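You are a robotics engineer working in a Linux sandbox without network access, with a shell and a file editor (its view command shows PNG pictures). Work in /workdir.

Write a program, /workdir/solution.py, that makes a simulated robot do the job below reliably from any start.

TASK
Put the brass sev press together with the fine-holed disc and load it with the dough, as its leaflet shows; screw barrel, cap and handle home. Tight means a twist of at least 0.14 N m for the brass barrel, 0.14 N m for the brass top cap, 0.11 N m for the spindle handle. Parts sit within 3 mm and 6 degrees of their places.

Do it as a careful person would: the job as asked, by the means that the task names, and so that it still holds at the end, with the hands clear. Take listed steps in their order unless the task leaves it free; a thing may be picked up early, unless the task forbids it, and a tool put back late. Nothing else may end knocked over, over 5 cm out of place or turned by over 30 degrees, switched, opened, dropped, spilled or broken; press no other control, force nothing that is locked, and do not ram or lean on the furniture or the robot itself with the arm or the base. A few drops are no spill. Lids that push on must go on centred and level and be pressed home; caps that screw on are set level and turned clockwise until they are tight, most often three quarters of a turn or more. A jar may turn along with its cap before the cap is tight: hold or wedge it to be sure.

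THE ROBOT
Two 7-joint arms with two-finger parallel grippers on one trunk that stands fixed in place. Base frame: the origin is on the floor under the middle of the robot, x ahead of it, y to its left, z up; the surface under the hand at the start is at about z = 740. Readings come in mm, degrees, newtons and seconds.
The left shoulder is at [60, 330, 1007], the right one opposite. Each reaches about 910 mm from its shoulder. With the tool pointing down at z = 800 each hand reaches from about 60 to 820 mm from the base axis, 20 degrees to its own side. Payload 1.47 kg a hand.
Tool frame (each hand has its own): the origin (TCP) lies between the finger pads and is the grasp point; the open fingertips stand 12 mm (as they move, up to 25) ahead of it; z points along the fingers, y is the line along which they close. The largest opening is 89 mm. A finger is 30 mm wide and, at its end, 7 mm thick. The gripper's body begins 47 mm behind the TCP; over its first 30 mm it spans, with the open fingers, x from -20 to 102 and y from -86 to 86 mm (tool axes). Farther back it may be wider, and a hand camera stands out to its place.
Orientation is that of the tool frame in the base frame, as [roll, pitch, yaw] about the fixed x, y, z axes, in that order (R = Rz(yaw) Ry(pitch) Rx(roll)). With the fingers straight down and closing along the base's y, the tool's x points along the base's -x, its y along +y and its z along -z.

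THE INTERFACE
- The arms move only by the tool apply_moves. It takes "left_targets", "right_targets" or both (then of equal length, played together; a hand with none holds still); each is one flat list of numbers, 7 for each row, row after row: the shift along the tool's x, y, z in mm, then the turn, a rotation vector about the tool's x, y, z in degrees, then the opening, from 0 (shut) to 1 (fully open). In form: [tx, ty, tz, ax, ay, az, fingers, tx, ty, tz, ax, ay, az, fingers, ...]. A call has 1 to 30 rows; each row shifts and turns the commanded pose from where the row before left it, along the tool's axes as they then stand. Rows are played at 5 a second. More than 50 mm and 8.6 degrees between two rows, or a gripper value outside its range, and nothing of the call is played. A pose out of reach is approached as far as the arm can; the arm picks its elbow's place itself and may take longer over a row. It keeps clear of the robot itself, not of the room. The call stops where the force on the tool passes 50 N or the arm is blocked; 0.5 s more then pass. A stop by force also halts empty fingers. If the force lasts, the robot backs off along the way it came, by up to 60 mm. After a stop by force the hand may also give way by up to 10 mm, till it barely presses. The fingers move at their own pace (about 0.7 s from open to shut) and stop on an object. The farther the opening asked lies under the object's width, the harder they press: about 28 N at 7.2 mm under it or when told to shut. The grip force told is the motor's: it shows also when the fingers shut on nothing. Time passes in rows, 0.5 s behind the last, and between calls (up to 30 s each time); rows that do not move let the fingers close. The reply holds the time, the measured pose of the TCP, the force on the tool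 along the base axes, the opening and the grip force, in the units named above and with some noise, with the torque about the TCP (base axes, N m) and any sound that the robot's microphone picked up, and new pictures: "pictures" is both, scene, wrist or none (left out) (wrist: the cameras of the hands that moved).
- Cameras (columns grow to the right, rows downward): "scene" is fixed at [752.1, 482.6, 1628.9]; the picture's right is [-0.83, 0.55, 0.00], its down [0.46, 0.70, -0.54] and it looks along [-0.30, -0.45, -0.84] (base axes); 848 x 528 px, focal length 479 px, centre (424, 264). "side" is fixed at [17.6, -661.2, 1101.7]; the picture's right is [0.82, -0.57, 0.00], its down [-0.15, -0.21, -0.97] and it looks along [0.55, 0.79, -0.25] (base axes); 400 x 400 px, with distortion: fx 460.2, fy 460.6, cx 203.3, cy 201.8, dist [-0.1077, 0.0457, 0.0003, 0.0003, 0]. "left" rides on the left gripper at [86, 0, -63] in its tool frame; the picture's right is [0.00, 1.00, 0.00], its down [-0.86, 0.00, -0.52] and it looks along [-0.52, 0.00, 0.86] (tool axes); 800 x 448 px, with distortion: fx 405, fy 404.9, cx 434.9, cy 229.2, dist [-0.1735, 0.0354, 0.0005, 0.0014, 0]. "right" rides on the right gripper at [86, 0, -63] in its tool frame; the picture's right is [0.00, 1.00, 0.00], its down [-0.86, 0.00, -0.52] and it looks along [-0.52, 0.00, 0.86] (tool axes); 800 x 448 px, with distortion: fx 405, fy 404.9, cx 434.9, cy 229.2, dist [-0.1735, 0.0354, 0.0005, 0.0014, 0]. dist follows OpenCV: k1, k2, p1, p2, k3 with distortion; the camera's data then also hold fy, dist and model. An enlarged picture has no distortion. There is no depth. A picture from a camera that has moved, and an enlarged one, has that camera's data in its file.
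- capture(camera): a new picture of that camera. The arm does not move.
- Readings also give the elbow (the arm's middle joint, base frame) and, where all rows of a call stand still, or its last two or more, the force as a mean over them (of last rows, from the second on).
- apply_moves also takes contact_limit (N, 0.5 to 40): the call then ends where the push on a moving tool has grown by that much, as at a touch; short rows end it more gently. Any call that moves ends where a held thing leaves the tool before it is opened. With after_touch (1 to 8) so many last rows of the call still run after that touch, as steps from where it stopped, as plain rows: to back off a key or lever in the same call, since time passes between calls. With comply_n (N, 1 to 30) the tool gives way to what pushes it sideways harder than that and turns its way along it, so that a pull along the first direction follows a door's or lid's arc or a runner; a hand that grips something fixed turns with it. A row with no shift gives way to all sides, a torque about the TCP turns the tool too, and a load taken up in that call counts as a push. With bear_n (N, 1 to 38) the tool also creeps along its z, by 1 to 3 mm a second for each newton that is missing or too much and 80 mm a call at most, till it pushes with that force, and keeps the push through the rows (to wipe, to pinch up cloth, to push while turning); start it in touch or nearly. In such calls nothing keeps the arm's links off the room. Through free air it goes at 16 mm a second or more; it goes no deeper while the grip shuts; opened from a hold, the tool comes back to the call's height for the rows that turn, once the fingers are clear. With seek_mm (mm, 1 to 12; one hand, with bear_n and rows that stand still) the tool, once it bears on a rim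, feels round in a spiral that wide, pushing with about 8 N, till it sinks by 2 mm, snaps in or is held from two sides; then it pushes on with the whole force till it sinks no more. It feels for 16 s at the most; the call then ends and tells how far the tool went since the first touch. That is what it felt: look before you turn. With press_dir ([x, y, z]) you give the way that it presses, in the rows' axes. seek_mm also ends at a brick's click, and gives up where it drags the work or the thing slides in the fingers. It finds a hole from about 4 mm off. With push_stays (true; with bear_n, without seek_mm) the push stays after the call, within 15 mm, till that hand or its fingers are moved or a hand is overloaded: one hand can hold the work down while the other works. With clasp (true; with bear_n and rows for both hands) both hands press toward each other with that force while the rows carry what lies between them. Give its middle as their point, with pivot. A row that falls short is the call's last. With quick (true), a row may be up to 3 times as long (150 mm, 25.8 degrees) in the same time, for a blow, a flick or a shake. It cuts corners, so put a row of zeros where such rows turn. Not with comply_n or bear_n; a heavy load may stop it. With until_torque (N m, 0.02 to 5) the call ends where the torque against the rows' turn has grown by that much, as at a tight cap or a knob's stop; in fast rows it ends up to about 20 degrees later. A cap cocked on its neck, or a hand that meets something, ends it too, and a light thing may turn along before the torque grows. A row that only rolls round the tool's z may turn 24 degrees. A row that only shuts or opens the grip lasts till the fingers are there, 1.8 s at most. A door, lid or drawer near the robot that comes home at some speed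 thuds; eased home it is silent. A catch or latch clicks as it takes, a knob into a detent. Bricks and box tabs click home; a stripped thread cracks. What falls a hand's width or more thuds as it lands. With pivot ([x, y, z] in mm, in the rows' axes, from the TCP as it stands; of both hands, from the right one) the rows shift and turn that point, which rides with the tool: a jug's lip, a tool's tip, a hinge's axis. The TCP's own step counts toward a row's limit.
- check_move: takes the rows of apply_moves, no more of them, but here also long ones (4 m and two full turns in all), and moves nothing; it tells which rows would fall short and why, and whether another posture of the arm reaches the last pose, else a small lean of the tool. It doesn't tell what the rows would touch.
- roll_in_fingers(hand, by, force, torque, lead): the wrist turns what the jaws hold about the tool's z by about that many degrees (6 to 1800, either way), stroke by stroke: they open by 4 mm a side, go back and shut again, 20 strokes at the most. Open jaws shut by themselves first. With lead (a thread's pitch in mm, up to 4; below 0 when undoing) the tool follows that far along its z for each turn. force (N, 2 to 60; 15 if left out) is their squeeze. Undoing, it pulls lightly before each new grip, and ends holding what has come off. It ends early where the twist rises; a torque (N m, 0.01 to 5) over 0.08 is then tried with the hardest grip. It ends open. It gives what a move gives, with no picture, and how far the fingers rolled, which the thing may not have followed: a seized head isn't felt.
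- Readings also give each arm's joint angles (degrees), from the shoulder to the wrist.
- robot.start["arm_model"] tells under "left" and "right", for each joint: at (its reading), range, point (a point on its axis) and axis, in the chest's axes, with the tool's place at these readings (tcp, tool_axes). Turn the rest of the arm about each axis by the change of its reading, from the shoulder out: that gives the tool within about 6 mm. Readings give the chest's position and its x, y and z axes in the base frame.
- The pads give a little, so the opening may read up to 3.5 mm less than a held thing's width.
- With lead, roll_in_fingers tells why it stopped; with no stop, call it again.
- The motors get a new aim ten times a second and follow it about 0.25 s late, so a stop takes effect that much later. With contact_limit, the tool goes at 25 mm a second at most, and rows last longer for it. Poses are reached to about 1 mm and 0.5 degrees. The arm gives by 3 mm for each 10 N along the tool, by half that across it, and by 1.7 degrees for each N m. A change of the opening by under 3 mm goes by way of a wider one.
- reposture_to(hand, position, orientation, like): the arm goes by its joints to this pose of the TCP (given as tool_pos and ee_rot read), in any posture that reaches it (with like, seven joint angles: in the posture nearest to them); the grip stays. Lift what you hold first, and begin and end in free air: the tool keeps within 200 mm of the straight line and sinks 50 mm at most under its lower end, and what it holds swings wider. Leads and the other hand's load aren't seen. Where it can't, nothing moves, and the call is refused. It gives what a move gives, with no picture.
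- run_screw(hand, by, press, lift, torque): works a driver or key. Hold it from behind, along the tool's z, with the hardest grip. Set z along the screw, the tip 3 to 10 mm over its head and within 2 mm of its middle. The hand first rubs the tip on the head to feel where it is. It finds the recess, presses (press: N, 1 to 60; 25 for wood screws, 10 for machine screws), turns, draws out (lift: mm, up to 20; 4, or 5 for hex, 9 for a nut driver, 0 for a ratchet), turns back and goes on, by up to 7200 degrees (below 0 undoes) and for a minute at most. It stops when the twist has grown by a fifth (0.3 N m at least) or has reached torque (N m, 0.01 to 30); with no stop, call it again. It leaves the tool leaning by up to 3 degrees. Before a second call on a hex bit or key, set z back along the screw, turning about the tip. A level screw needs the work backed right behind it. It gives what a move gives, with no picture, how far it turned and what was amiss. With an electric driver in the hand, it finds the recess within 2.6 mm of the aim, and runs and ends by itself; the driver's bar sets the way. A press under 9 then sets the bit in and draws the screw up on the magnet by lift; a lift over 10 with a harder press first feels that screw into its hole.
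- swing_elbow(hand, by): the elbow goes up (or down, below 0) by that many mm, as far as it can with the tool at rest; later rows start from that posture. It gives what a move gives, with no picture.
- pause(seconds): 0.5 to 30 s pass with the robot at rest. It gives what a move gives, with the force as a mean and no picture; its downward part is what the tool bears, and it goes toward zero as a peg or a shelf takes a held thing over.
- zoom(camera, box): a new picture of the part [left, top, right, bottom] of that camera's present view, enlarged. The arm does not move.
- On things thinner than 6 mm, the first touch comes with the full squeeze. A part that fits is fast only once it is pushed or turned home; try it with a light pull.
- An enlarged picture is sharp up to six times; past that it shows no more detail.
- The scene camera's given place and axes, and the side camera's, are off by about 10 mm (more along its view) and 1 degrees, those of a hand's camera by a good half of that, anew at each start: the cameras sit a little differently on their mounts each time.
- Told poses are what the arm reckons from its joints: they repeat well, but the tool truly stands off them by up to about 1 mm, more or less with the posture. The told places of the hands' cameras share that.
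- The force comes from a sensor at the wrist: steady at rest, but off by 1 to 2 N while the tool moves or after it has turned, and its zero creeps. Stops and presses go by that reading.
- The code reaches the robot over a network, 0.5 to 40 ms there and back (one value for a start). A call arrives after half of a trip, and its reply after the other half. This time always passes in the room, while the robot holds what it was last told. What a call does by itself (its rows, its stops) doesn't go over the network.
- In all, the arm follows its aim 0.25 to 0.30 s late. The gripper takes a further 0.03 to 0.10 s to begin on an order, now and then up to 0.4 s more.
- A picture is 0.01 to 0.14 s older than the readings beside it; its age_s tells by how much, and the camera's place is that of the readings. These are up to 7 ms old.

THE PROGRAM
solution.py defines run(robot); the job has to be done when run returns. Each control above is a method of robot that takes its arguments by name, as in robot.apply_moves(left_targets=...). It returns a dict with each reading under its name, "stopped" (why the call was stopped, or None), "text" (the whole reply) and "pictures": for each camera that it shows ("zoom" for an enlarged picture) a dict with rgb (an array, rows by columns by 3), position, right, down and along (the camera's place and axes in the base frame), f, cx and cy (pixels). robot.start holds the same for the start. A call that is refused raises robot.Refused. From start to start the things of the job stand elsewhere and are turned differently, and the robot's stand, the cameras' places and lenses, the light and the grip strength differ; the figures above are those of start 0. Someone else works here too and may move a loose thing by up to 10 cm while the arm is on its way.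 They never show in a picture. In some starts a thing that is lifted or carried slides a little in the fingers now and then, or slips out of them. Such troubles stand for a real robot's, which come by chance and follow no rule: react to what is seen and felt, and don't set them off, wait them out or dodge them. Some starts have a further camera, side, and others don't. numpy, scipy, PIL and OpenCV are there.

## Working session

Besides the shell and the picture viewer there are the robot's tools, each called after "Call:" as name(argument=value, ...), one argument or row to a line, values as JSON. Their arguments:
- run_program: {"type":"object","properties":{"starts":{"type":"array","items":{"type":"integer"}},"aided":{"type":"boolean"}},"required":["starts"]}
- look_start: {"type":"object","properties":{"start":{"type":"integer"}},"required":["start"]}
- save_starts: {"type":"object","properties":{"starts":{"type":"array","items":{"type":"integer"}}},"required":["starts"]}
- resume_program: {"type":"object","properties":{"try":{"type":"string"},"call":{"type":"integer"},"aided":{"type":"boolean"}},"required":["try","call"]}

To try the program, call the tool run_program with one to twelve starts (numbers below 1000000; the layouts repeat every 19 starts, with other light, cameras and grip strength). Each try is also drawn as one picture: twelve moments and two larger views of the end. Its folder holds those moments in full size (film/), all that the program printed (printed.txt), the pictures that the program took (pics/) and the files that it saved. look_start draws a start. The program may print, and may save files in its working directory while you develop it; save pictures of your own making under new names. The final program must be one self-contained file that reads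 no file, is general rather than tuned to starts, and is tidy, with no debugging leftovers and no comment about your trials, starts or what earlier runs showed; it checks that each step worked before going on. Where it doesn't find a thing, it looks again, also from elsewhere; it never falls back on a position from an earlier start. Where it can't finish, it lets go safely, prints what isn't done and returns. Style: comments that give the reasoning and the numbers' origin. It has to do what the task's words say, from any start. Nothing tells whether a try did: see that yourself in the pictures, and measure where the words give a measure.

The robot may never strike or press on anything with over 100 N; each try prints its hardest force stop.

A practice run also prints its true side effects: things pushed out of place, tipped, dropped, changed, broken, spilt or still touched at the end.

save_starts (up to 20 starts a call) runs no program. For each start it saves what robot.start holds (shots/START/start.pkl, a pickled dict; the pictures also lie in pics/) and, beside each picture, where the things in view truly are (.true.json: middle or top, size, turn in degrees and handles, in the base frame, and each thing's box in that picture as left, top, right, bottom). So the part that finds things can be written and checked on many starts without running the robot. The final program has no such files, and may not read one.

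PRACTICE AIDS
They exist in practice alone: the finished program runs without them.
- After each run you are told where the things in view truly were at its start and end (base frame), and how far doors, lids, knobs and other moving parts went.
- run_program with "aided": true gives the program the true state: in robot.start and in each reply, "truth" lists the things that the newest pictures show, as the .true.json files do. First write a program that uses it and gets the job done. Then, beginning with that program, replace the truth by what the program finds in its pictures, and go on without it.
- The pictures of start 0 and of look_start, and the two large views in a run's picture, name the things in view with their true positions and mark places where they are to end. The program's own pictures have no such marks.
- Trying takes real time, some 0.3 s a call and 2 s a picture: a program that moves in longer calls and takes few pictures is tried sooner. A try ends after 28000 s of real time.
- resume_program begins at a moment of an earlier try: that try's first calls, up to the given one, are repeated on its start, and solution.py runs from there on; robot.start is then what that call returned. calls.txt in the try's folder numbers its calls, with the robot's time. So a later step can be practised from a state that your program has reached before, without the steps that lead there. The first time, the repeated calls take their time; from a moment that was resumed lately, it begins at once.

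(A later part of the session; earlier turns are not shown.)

View /workdir/runs/050_start2007/film.png

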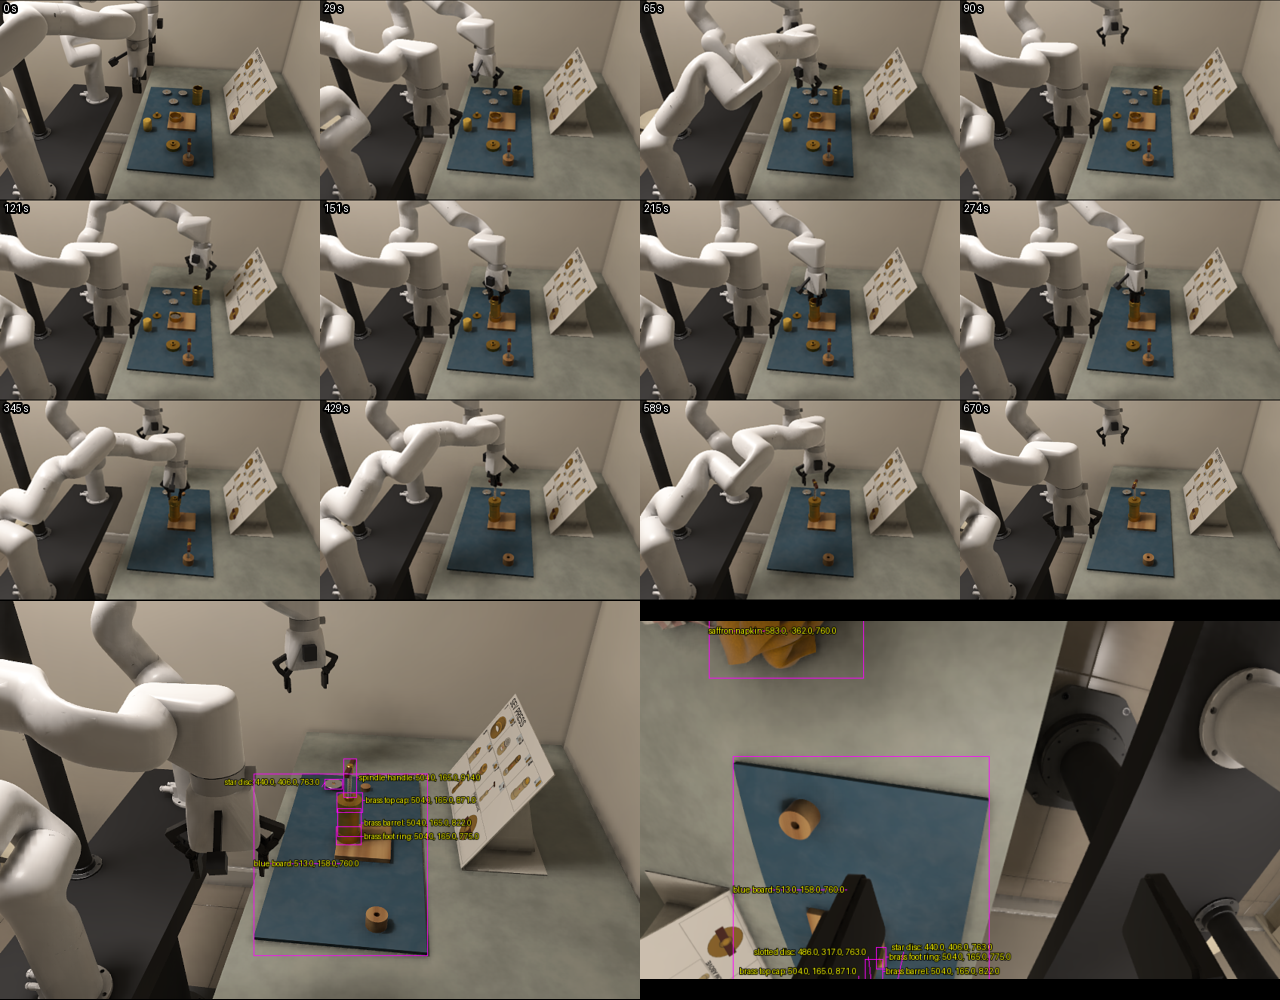

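Call:
run_program(
  starts=[2013,2014,2015,2016,2017,2018,2019,2020,2021,2022,2023,2024],
)

```text
start 2013: the program ran to its end; ended at 684 s after 475 calls; force stops 0; side effects: none; picture: runs/051_start2013/film.png
truly, at the start (base frame, mm): brass foot ring middle [509.0, 52.0, 775.0], turned 132.0 degrees; fine-holed disc middle [471.0, 311.0, 763.0], turned -90.0 degrees; gram dough roll middle [345.0, 72.0, 780.0], turned 68.0 degrees; brass piston middle [305.0, -8.0, 762.0], turned -112.0 degrees; brass barrel middle [336.0, 174.0, 797.0], turned 6.0 degrees; brass top cap middle [411.0, -58.0, 763.0], turned 62.0 degrees; spindle handle middle [521.0, -199.0, 802.0], turned -90.0 degrees; slotted disc middle [426.0, 221.0, 763.0], turned -90.0 degrees; star disc middle [381.0, 311.0, 763.0], turned -90.0 degrees; blue board middle [451.0, 61.0, 760.0], turned -90.0 degrees; sev press leaflet middle [783.0, 174.0, 873.0], turned -78.0 degrees
truly, at the end (base frame, mm): brass foot ring middle [510.0, 54.0, 775.0], turned 93.0 degrees; fine-holed disc middle [510.0, 55.0, 773.0], turned -126.0 degrees; gram dough roll middle [510.0, 53.0, 804.0], turned 29.0 degrees; brass piston middle [510.0, 54.0, 847.0], turned -145.0 degrees; brass barrel middle [510.0, 54.0, 822.0], turned -40.0 degrees; brass top cap middle [510.0, 54.0, 871.0], turned 34.0 degrees; spindle handle middle [510.0, 54.0, 914.0], turned -109.0 degrees; star disc middle [381.0, 311.0, 763.0], turned -90.0 degrees; slotted disc middle [426.0, 221.0, 763.0], turned -90.0 degrees; saffron napkin middle [533.0, -462.0, 760.0], its own corners [[623.0, -387.0, 741.0], [514.0, -417.0, 741.0], [464.0, -450.0, 741.0], [584.0, -529.0, 744.0]], 23% lying open
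Trouble with the barrel: stopped in row 4 (left hand): the held thing left the tool; the commanded pose is now the measured one.
The barrel is home, twisted with 0.47 N m.
Trouble with the dough: the dough is no longer between the fingers.
The cap is home, twisted with 0.45 N m.
Trouble with the handle: stopped in row 8 (right hand): the held thing left the tool; the commanded pose is now the measured one.
Trouble with the handle: stopped in row 8 (right hand): the held thing left the tool; the commanded pose is now the measured one.
The handle is home, twisted with 0.25 N m.
The press is put together and loaded.

start 2014: the program ran to its end; ended at 640 s after 437 calls; force stops 0; side effects: none; picture: runs/051_start2014/film.png
truly, at the start (base frame, mm): brass foot ring middle [433.0, 91.0, 775.0], turned -90.0 degrees; fine-holed disc middle [423.0, 341.0, 763.0], turned -90.0 degrees; gram dough roll middle [552.0, -224.0, 780.0], turned -80.0 degrees; brass piston middle [413.0, -219.0, 762.0], turned 158.0 degrees; brass barrel middle [521.0, 180.0, 797.0], turned -164.0 degrees; brass top cap middle [516.0, -68.0, 763.0], turned -21.0 degrees; spindle handle middle [473.0, -169.0, 802.0], turned -90.0 degrees; saffron napkin middle [483.0, -412.0, 760.0], its own corners [[573.0, -337.0, 741.0], [464.0, -367.0, 741.0], [414.0, -400.0, 741.0], [534.0, -479.0, 744.0]], 23% lying open; blue board middle [403.0, 91.0, 760.0], turned -90.0 degrees; slotted disc middle [378.0, 251.0, 763.0], turned -90.0 degrees; star disc middle [333.0, 341.0, 763.0], turned -90.0 degrees
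truly, at the end (base frame, mm): brass foot ring middle [431.0, 91.0, 775.0], turned -111.0 degrees; fine-holed disc middle [432.0, 91.0, 773.0], turned -158.0 degrees; gram dough roll middle [431.0, 93.0, 804.0], turned -106.0 degrees; brass piston middle [432.0, 91.0, 847.0], turned 136.0 degrees; brass barrel middle [431.0, 91.0, 822.0], turned 171.0 degrees; brass top cap middle [431.0, 91.0, 871.0], turned -41.0 degrees; spindle handle middle [431.0, 91.0, 914.0], turned -104.0 degrees; star disc middle [333.0, 341.0, 763.0], turned -90.0 degrees; saffron napkin middle [483.0, -412.0, 760.0], its own corners [[573.0, -337.0, 741.0], [464.0, -367.0, 741.0], [414.0, -400.0, 741.0], [534.0, -479.0, 744.0]], 23% lying open; slotted disc middle [378.0, 251.0, 763.0], turned -90.0 degrees; sev press leaflet middle [722.0, 302.0, 873.0], turned -81.0 degrees; blue board middle [404.0, 92.0, 760.0], turned -90.0 degrees
The barrel is home, twisted with 0.48 N m.
The cap is home, twisted with 0.38 N m.
The handle is home, twisted with 0.24 N m.
The press is put together and loaded.

start 2015: the program ran to its end; ended at 790 s after 513 calls; force stops 0; side effects: none; picture: runs/051_start2015/film.png
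truly, at the start (base frame, mm): brass foot ring middle [554.0, 25.0, 775.0], turned 151.0 degrees; fine-holed disc middle [532.0, 258.0, 763.0], turned -90.0 degrees; gram dough roll middle [564.0, 129.0, 780.0], turned 11.0 degrees; brass piston middle [486.0, -276.0, 762.0], turned -144.0 degrees; brass barrel middle [648.0, 137.0, 797.0], turned 168.0 degrees; brass top cap middle [693.0, -109.0, 760.0], turned -47.0 degrees; spindle handle middle [583.0, -252.0, 802.0], turned -90.0 degrees; slotted disc middle [487.0, 168.0, 763.0], turned -90.0 degrees; star disc middle [442.0, 257.0, 763.0], turned -90.0 degrees; blue board middle [512.0, 8.0, 760.0], turned -90.0 degrees; sev press leaflet middle [828.0, 226.0, 873.0], turned -99.0 degrees
truly, at the end (base frame, mm): brass foot ring middle [546.0, 26.0, 775.0], turned 135.0 degrees; fine-holed disc middle [546.0, 27.0, 773.0], turned -138.0 degrees; gram dough roll middle [546.0, 27.0, 804.0], turned 4.0 degrees; brass piston middle [546.0, 27.0, 847.0], turned -147.0 degrees; brass barrel middle [546.0, 26.0, 822.0], turned 148.0 degrees; brass top cap middle [546.0, 26.0, 871.0], turned 125.0 degrees; spindle handle middle [546.0, 26.0, 914.0], turned -106.0 degrees; star disc middle [442.0, 257.0, 763.0], turned -90.0 degrees; slotted disc middle [487.0, 168.0, 763.0], turned -90.0 degrees; saffron napkin middle [583.0, -512.0, 760.0], its own corners [[673.0, -438.0, 741.0], [564.0, -467.0, 741.0], [514.0, -500.0, 741.0], [633.0, -579.0, 744.0]], 23% lying open
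The barrel is home, twisted with 0.45 N m.
Trouble with the cap: stopped in row 8 (right hand): the held thing left the tool; the commanded pose is now the measured one.
The cap is home, twisted with 0.34 N m.
The handle is home, twisted with 0.24 N m.
The press is put together and loaded.

start 2016: the program ran to its end; ended at 657 s after 447 calls; force stops 0; side effects: none; picture: runs/051_start2016/film.png
truly, at the start (base frame, mm): brass foot ring middle [509.0, -27.0, 775.0], turned 174.0 degrees; fine-holed disc middle [485.0, 250.0, 763.0], turned -90.0 degrees; gram dough roll middle [405.0, -233.0, 780.0], turned 55.0 degrees; brass piston middle [614.0, -197.0, 762.0], turned 127.0 degrees; brass barrel middle [600.0, 101.0, 797.0], turned -116.0 degrees; brass top cap middle [331.0, 48.0, 763.0], turned -123.0 degrees; spindle handle middle [535.0, -260.0, 802.0], turned -90.0 degrees; slotted disc middle [440.0, 160.0, 763.0], turned -90.0 degrees; star disc middle [395.0, 250.0, 763.0], turned -90.0 degrees; blue board middle [465.0, 0.0, 760.0], turned -90.0 degrees; sev press leaflet middle [814.0, 176.0, 873.0], turned -70.0 degrees; saffron napkin middle [533.0, -512.0, 760.0], its own corners [[623.0, -437.0, 741.0], [514.0, -467.0, 741.0], [464.0, -500.0, 741.0], [584.0, -579.0, 744.0]], 23% lying open
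truly, at the end (base frame, mm): brass foot ring middle [506.0, -18.0, 775.0], turned 146.0 degrees; fine-holed disc middle [506.0, -19.0, 773.0], turned -113.0 degrees; gram dough roll middle [506.0, -19.0, 804.0], turned 43.0 degrees; brass piston middle [506.0, -19.0, 847.0], turned 114.0 degrees; brass barrel middle [506.0, -18.0, 822.0], turned -141.0 degrees; brass top cap middle [506.0, -18.0, 871.0], turned -142.0 degrees; spindle handle middle [506.0, -18.0, 914.0], turned -95.0 degrees; star disc middle [395.0, 250.0, 763.0], turned -90.0 degrees; slotted disc middle [440.0, 160.0, 763.0], turned -90.0 degrees; saffron napkin middle [533.0, -512.0, 760.0], its own corners [[623.0, -437.0, 741.0], [514.0, -467.0, 741.0], [464.0, -500.0, 741.0], [584.0, -579.0, 744.0]], 23% lying open
Trouble with the barrel: the hand touched something on its way down to the barrel.
The barrel is home, twisted with 0.47 N m.
The cap is home, twisted with 0.45 N m.
The handle is home, twisted with 0.18 N m.
The press is put together and loaded.

start 2017: the program ran to its end; ended at 637 s after 429 calls; force stops 0; side effects: none; picture: runs/051_start2017/film.png
truly, at the start (base frame, mm): brass foot ring middle [477.0, 9.0, 775.0], turned 178.0 degrees; fine-holed disc middle [431.0, 287.0, 763.0], turned -90.0 degrees; gram dough roll middle [323.0, -267.0, 780.0], turned 33.0 degrees; brass piston middle [237.0, -73.0, 761.0], turned -93.0 degrees; brass barrel middle [361.0, -52.0, 797.0], turned -42.0 degrees; brass top cap middle [268.0, 101.0, 763.0], turned -168.0 degrees; spindle handle middle [485.0, -223.0, 802.0], turned -90.0 degrees; saffron napkin middle [483.0, -462.0, 760.0], its own corners [[573.0, -387.0, 741.0], [464.0, -417.0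, 741.0], [414.0, -450.0, 741.0], [534.0, -529.0, 744.0]], 23% lying open; slotted disc middle [387.0, 196.0, 763.0], turned -90.0 degrees; blue board middle [413.0, 36.0, 760.0], turned -90.0 degrees; star disc middle [341.0, 286.0, 763.0], turned -90.0 degrees; red checked tea towel middle [709.0, -495.0, 767.0], its own corners [[835.0, -530.0, 745.0], [733.0, -494.0, 741.0], [570.0, -455.0, 743.0], [707.0, -422.0, 741.0]], 18% lying open
truly, at the end (base frame, mm): brass foot ring middle [474.0, 8.0, 775.0], turned 144.0 degrees; fine-holed disc middle [474.0, 9.0, 773.0], turned -125.0 degrees; gram dough roll middle [473.0, 8.0, 804.0], turned -5.0 degrees; brass piston middle [473.0, 9.0, 847.0], turned -118.0 degrees; brass barrel middle [474.0, 8.0, 822.0], turned -80.0 degrees; brass top cap middle [474.0, 8.0, 871.0], turned 165.0 degrees; spindle handle middle [474.0, 8.0, 914.0], turned -107.0 degrees; star disc middle [341.0, 286.0, 763.0], turned -90.0 degrees; saffron napkin middle [483.0, -462.0, 760.0], its own corners [[573.0, -387.0, 741.0], [464.0, -417.0, 741.0], [414.0, -450.0, 741.0], [534.0, -529.0, 744.0]], 23% lying open; slotted disc middle [387.0, 196.0, 763.0], turned -90.0 degrees
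The barrel is home, twisted with 0.46 N m.
The cap is home, twisted with 0.43 N m.
The handle is home, twisted with 0.23 N m.
The press is put together and loaded.

start 2018: the program ran to its end; ended at 715 s after 488 calls; force stops 0; side effects: none; picture: runs/051_start2018/film.png
truly, at the start (base frame, mm): brass foot ring middle [474.0, 142.0, 775.0], turned 95.0 degrees; fine-holed disc middle [433.0, 354.0, 763.0], turned -90.0 degrees; gram dough roll middle [288.0, -110.0, 780.0], turned 9.0 degrees; brass piston middle [283.0, -179.0, 762.0], turned -127.0 degrees; brass barrel middle [305.0, 62.0, 797.0], turned -1.0 degrees; brass top cap middle [556.0, -223.0, 761.0], turned 59.0 degrees; spindle handle middle [485.0, -156.0, 802.0], turned -90.0 degrees; slotted disc middle [388.0, 264.0, 763.0], turned -90.0 degrees; star disc middle [343.0, 354.0, 763.0], turned -90.0 degrees; blue board middle [414.0, 104.0, 760.0], turned -90.0 degrees; sev press leaflet middle [758.0, 261.0, 873.0], turned -81.0 degrees
truly, at the end (base frame, mm): brass foot ring middle [466.0, 140.0, 775.0], turned 74.0 degrees; fine-holed disc middle [466.0, 140.0, 773.0], turned -108.0 degrees; gram dough roll middle [466.0, 139.0, 804.0], turned -24.0 degrees; brass piston middle [465.0, 141.0, 847.0], turned -145.0 degrees; brass barrel middle [466.0, 140.0, 822.0], turned -18.0 degrees; brass top cap middle [466.0, 140.0, 871.0], turned 40.0 degrees; spindle handle middle [466.0, 140.0, 914.0], turned -90.0 degrees; star disc middle [343.0, 354.0, 763.0], turned -90.0 degrees; saffron napkin middle [483.0, -412.0, 760.0], its own corners [[573.0, -337.0, 741.0], [464.0, -367.0, 741.0], [414.0, -400.0, 741.0], [534.0, -479.0, 744.0]], 23%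 lying open; slotted disc middle [388.0, 264.0, 763.0], turned -90.0 degrees; blue board middle [414.0, 104.0, 760.0], turned -90.0 degrees
The barrel is home, twisted with 0.43 N m.
Trouble with the dough: stopped in row 7 (right hand): the held thing left the tool; the commanded pose is now the measured one.
Trouble with the dough: stopped in row 11 (right hand): the held thing left the tool; the commanded pose is now the measured one.
The cap is home, twisted with 0.43 N m.
The handle is home, twisted with 0.20 N m.
The press is put together and loaded.

start 2019: the program ran to its end; ended at 639 s after 442 calls; force stops 0; side effects: none; picture: runs/051_start2019/film.png
truly, at the start (base frame, mm): brass foot ring middle [552.0, 27.0, 775.0], turned -5.0 degrees; fine-holed disc middle [535.0, 250.0, 763.0], turned -90.0 degrees; gram dough roll middle [646.0, 57.0, 780.0], turned 113.0 degrees; brass piston middle [653.0, -134.0, 762.0], turned 50.0 degrees; brass barrel middle [418.0, 96.0, 797.0], turned -77.0 degrees; brass top cap middle [473.0, -155.0, 763.0], turned -33.0 degrees; spindle handle middle [585.0, -260.0, 802.0], turned -90.0 degrees; star disc middle [445.0, 250.0, 763.0], turned -90.0 degrees; slotted disc middle [490.0, 160.0, 763.0], turned -90.0 degrees; blue board middle [515.0, 0.0, 760.0], turned -90.0 degrees
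truly, at the end (base frame, mm): brass foot ring middle [552.0, 32.0, 775.0], turned -47.0 degrees; fine-holed disc middle [553.0, 32.0, 773.0], turned -132.0 degrees; gram dough roll middle [551.0, 31.0, 804.0], turned 61.0 degrees; brass piston middle [552.0, 32.0, 847.0], turned -3.0 degrees; brass barrel middle [552.0, 32.0, 822.0], turned -117.0 degrees; brass top cap middle [552.0, 32.0, 871.0], turned -69.0 degrees; spindle handle middle [552.0, 32.0, 914.0], turned -120.0 degrees; star disc middle [445.0, 250.0, 763.0], turned -90.0 degrees; slotted disc middle [490.0, 160.0, 763.0], turned -90.0 degrees; saffron napkin middle [583.0, -512.0, 760.0], its own corners [[673.0, -437.0, 741.0], [564.0, -467.0, 741.0], [514.0, -500.0, 741.0], [634.0, -579.0, 744.0]], 23% lying open
The barrel is home, twisted with 0.40 N m.
Trouble with the cap: the cap is no longer between the fingers.
The cap is home, twisted with 0.46 N m.
The handle is home, twisted with 0.25 N m.
The press is put together and loaded.

start 2020: the program ran to its end; ended at 658 s after 447 calls; force stops 0; side effects: none; picture: runs/051_start2020/film.png
truly, at the start (base frame, mm): brass foot ring middle [455.0, 80.0, 775.0], turned 139.0 degrees; fine-holed disc middle [415.0, 316.0, 763.0], turned -88.0 degrees; gram dough roll middle [564.0, -117.0, 780.0], turned 48.0 degrees; brass piston middle [464.0, -102.0, 762.0], turned -169.0 degrees; brass barrel middle [285.0, 20.0, 797.0], turned -164.0 degrees; brass top cap middle [283.0, 202.0, 763.0], turned -137.0 degrees; spindle handle middle [482.0, -192.0, 802.0], turned -88.0 degrees; slotted disc middle [373.0, 225.0, 763.0], turned -88.0 degrees; blue board middle [403.0, 66.0, 760.0], turned -88.0 degrees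; star disc middle [325.0, 313.0, 763.0], turned -88.0 degrees; sev press leaflet middle [790.0, 136.0, 873.0], turned -77.0 degrees; saffron napkin middle [483.0, -462.0, 760.0], its own corners [[573.0, -387.0, 741.0], [464.0, -417.0, 741.0], [414.0, -450.0, 741.0], [534.0, -529.0, 744.0]], 23% lying open
truly, at the end (base frame, mm): brass foot ring middle [454.0, 92.0, 775.0], turned 115.0 degrees; fine-holed disc middle [454.0, 93.0, 773.0], turned -112.0 degrees; gram dough roll middle [456.0, 90.0, 804.0], turned 26.0 degrees; brass piston middle [454.0, 93.0, 847.0], turned 176.0 degrees; brass barrel middle [454.0, 92.0, 822.0], turned 173.0 degrees; brass top cap middle [454.0, 92.0, 871.0], turned -163.0 degrees; spindle handle middle [454.0, 92.0, 914.0], turned -106.0 degrees; star disc middle [325.0, 313.0, 763.0], turned -88.0 degrees; slotted disc middle [373.0, 225.0, 763.0], turned -88.0 degrees; saffron napkin middle [483.0, -462.0, 760.0], its own corners [[573.0, -387.0, 741.0], [464.0, -417.0, 741.0], [414.0, -450.0, 741.0], [534.0, -529.0, 744.0]], 23% lying open; blue board middle [404.0, 66.0, 760.0], turned -88.0 degrees
Trouble with the barrel: stopped in row 3 (left hand): the held thing left the tool; the commanded pose is now the measured one.
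The barrel is home, twisted with 0.24 N m.
The cap is home, twisted with 0.41 N m.
The handle is home, twisted with 0.24 N m.
The press is put together and loaded.

start 2021: the program ran to its end; ended at 634 s after 440 calls; force stops 0; side effects: none; picture: runs/051_start2021/film.png
truly, at the start (base frame, mm): brass foot ring middle [501.0, -11.0, 775.0], turned -130.0 degrees; fine-holed disc middle [468.0, 267.0, 763.0], turned -88.0 degrees; gram dough roll middle [376.0, -262.0, 780.0], turned 149.0 degrees; brass piston middle [390.0, -6.0, 762.0], turned 126.0 degrees; brass barrel middle [514.0, 177.0, 797.0], turned 123.0 degrees; brass top cap middle [636.0, -223.0, 762.0], turned 39.0 degrees; spindle handle middle [533.0, -241.0, 802.0], turned -88.0 degrees; slotted disc middle [426.0, 176.0, 763.0], turned -88.0 degrees; star disc middle [378.0, 264.0, 763.0], turned -88.0 degrees; blue board middle [455.0, 16.0, 760.0], turned -88.0 degrees; saffron napkin middle [533.0, -462.0, 760.0], its own corners [[623.0, -387.0, 741.0], [514.0, -417.0, 741.0], [464.0, -450.0, 741.0], [584.0, -529.0, 744.0]], 23% lying open; sev press leaflet middle [807.0, 215.0, 873.0], turned -90.0 degrees
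truly, at the end (base frame, mm): brass foot ring middle [492.0, -6.0, 775.0], turned -158.0 degrees; fine-holed disc middle [493.0, -6.0, 773.0], turned -174.0 degrees; gram dough roll middle [492.0, -6.0, 804.0], turned 127.0 degrees; brass piston middle [493.0, -5.0, 847.0], turned 91.0 degrees; brass barrel middle [492.0, -6.0, 822.0], turned 96.0 degrees; brass top cap middle [492.0, -6.0, 871.0], turned 13.0 degrees; spindle handle middle [492.0, -6.0, 914.0], turned -101.0 degrees; star disc middle [378.0, 264.0, 763.0], turned -88.0 degrees; saffron napkin middle [533.0, -462.0, 760.0], its own corners [[623.0, -387.0, 741.0], [514.0, -417.0, 741.0], [464.0, -450.0, 741.0], [584.0, -529.0, 744.0]], 23% lying open; slotted disc middle [426.0, 176.0, 763.0], turned -88.0 degrees
The barrel is home, twisted with 0.45 N m.
The cap is home, twisted with 0.49 N m.
The handle is home, twisted with 0.20 N m.
The press is put together and loaded.

start 2022: the program ran to its end; ended at 654 s after 461 calls; force stops 0; side effects: none; picture: runs/051_start2022/film.png
truly, at the start (base frame, mm): brass foot ring middle [472.0, 95.0, 775.0], turned 142.0 degrees; fine-holed disc middle [485.0, 350.0, 763.0], turned -90.0 degrees; gram dough roll middle [348.0, -153.0, 780.0], turned -141.0 degrees; brass piston middle [474.0, -65.0, 762.0], turned 125.0 degrees; brass barrel middle [605.0, 228.0, 797.0], turned 99.0 degrees; brass top cap middle [579.0, -56.0, 763.0], turned -19.0 degrees; spindle handle middle [535.0, -160.0, 802.0], turned -90.0 degrees; slotted disc middle [440.0, 260.0, 763.0], turned -90.0 degrees; star disc middle [395.0, 350.0, 763.0], turned -90.0 degrees; blue board middle [465.0, 100.0, 760.0], turned -90.0 degrees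; saffron napkin middle [533.0, -412.0, 760.0], its own corners [[623.0, -337.0, 741.0], [514.0, -367.0, 741.0], [464.0, -400.0, 741.0], [584.0, -479.0, 744.0]], 23% lying open
truly, at the end (base frame, mm): brass foot ring middle [466.0, 97.0, 775.0], turned 105.0 degrees; fine-holed disc middle [466.0, 98.0, 773.0], turned -131.0 degrees; gram dough roll middle [466.0, 98.0, 804.0], turned -150.0 degrees; brass piston middle [466.0, 98.0, 847.0], turned 107.0 degrees; brass barrel middle [466.0, 97.0, 822.0], turned 63.0 degrees; brass top cap middle [466.0, 97.0, 871.0], turned -48.0 degrees; spindle handle middle [466.0, 97.0, 914.0], turned -105.0 degrees; star disc middle [395.0, 350.0, 763.0], turned -90.0 degrees; slotted disc middle [440.0, 260.0, 763.0], turned -90.0 degrees; saffron napkin middle [533.0, -412.0, 760.0], its own corners [[623.0, -337.0, 741.0], [514.0, -367.0, 741.0], [464.0, -400.0, 741.0], [584.0, -479.0, 744.0]], 23% lying open
The barrel is home, twisted with 0.44 N m.
Trouble with the dough: stopped in row 1 (right hand): the held thing left the tool; the commanded pose is now the measured one.
The cap is home, twisted with 0.47 N m.
The handle is home, twisted with 0.22 N m.
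The press is put together and loaded.

start 2023: the program ran to its end; ended at 620 s after 413 calls; force stops 0; side effects: none; picture: runs/051_start2023/film.png
truly, at the start (base frame, mm): brass foot ring middle [536.0, -29.0, 775.0], turned 165.0 degrees; fine-holed disc middle [523.0, 240.0, 763.0], turned -90.0 degrees; gram dough roll middle [528.0, -263.0, 780.0], turned -72.0 degrees; brass piston middle [375.0, -56.0, 762.0], turned 6.0 degrees; brass barrel middle [608.0, 250.0, 797.0], turned 30.0 degrees; brass top cap middle [669.0, -71.0, 763.0], turned 178.0 degrees; spindle handle middle [574.0, -269.0, 802.0], turned -90.0 degrees; slotted disc middle [478.0, 150.0, 763.0], turned -90.0 degrees; star disc middle [433.0, 240.0, 763.0], turned -90.0 degrees; blue board middle [503.0, -10.0, 760.0], turned -90.0 degrees; saffron napkin middle [583.0, -512.0, 760.0], its own corners [[673.0, -437.0, 741.0], [564.0, -467.0, 741.0], [514.0, -500.0, 741.0], [634.0, -579.0, 744.0]], 23% lying open
truly, at the end (base frame, mm): brass foot ring middle [536.0, -22.0, 775.0], turned 144.0 degrees; fine-holed disc middle [535.0, -23.0, 773.0], turned -108.0 degrees; gram dough roll middle [537.0, -22.0, 804.0], turned -87.0 degrees; brass piston middle [536.0, -22.0, 847.0], turned -17.0 degrees; brass barrel middle [536.0, -22.0, 822.0], turned 10.0 degrees; brass top cap middle [536.0, -22.0, 871.0], turned 157.0 degrees; spindle handle middle [536.0, -22.0, 914.0], turned -97.0 degrees; star disc middle [433.0, 240.0, 763.0], turned -90.0 degrees; slotted disc middle [478.0, 150.0, 763.0], turned -90.0 degrees; saffron napkin middle [583.0, -512.0, 760.0], its own corners [[673.0, -437.0, 741.0], [564.0, -467.0, 741.0], [514.0,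 -500.0, 741.0], [634.0, -579.0, 744.0]], 23% lying open
The barrel is home, twisted with 0.38 N m.
The cap is home, twisted with 0.43 N m.
The handle is home, twisted with 0.20 N m.
The press is put together and loaded.

start 2024: the program ran to its end; ended at 669 s after 445 calls; force stops 0; side effects: none; picture: runs/051_start2024/film.png
truly, at the start (base frame, mm): brass foot ring middle [468.0, 118.0, 775.0], turned -45.0 degrees; fine-holed disc middle [418.0, 357.0, 763.0], turned -88.0 degrees; gram dough roll middle [423.0, -4.0, 780.0], turned 151.0 degrees; brass piston middle [245.0, -10.0, 762.0], turned 10.0 degrees; brass barrel middle [343.0, 67.0, 797.0], turned 34.0 degrees; brass top cap middle [463.0, 291.0, 763.0], turned 94.0 degrees; spindle handle middle [481.0, -151.0, 802.0], turned -88.0 degrees; slotted disc middle [375.0, 266.0, 763.0], turned -88.0 degrees; star disc middle [328.0, 355.0, 763.0], turned -88.0 degrees; blue board middle [404.0, 107.0, 760.0], turned -88.0 degrees; sev press leaflet middle [759.0, 198.0, 873.0], turned -101.0 degrees; saffron napkin middle [483.0, -412.0, 760.0], its own corners [[573.0, -337.0, 741.0], [464.0, -367.0, 741.0], [414.0, -400.0, 741.0], [534.0, -479.0, 744.0]], 23% lying open
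truly, at the end (base frame, mm): brass foot ring middle [463.0, 130.0, 775.0], turned -58.0 degrees; fine-holed disc middle [463.0, 130.0, 773.0], turned -153.0 degrees; gram dough roll middle [462.0, 130.0, 804.0], turned 136.0 degrees; brass piston middle [463.0, 130.0, 847.0], turned 0.0 degrees; brass barrel middle [463.0, 130.0, 822.0], turned 17.0 degrees; brass top cap middle [463.0, 130.0, 871.0], turned 75.0 degrees; spindle handle middle [463.0, 130.0, 914.0], turned -105.0 degrees; star disc middle [328.0, 355.0, 763.0], turned -88.0 degrees; slotted disc middle [375.0, 266.0, 763.0], turned -88.0 degrees; saffron napkin middle [483.0, -412.0, 760.0], its own corners [[573.0, -337.0, 741.0], [464.0, -367.0, 741.0], [414.0, -400.0, 741.0], [534.0, -479.0, 744.0]], 23% lying open; blue board middle [405.0, 107.0, 760.0], turned -88.0 degrees
The barrel is home, twisted with 0.33 N m.
The cap is home, twisted with 0.25 N m.
The handle is home, twisted with 0.24 N m.
The press is put together and loaded.
```

```bash
cd /workdir; md5sum solution.py /tmp/final_v1.py
```

```text
fbc6bfddcc7dd238f8fec4ae425ca221  solution.py
fbc6bfddcc7dd238f8fec4ae425ca221  /tmp/final_v1.py
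```

```bash
cd /workdir && md5sum solution.py /tmp/final_v1.py && wc -l solution.py && python3 -m py_compile solution.py && echo compiled && grep -nE "open\(|truth|pickle|imwrite|\.save\(" solution.py | head -20
```

```text
fbc6bfddcc7dd238f8fec4ae425ca221  solution.py
fbc6bfddcc7dd238f8fec4ae425ca221  /tmp/final_v1.py
1782 solution.py
compiled
```

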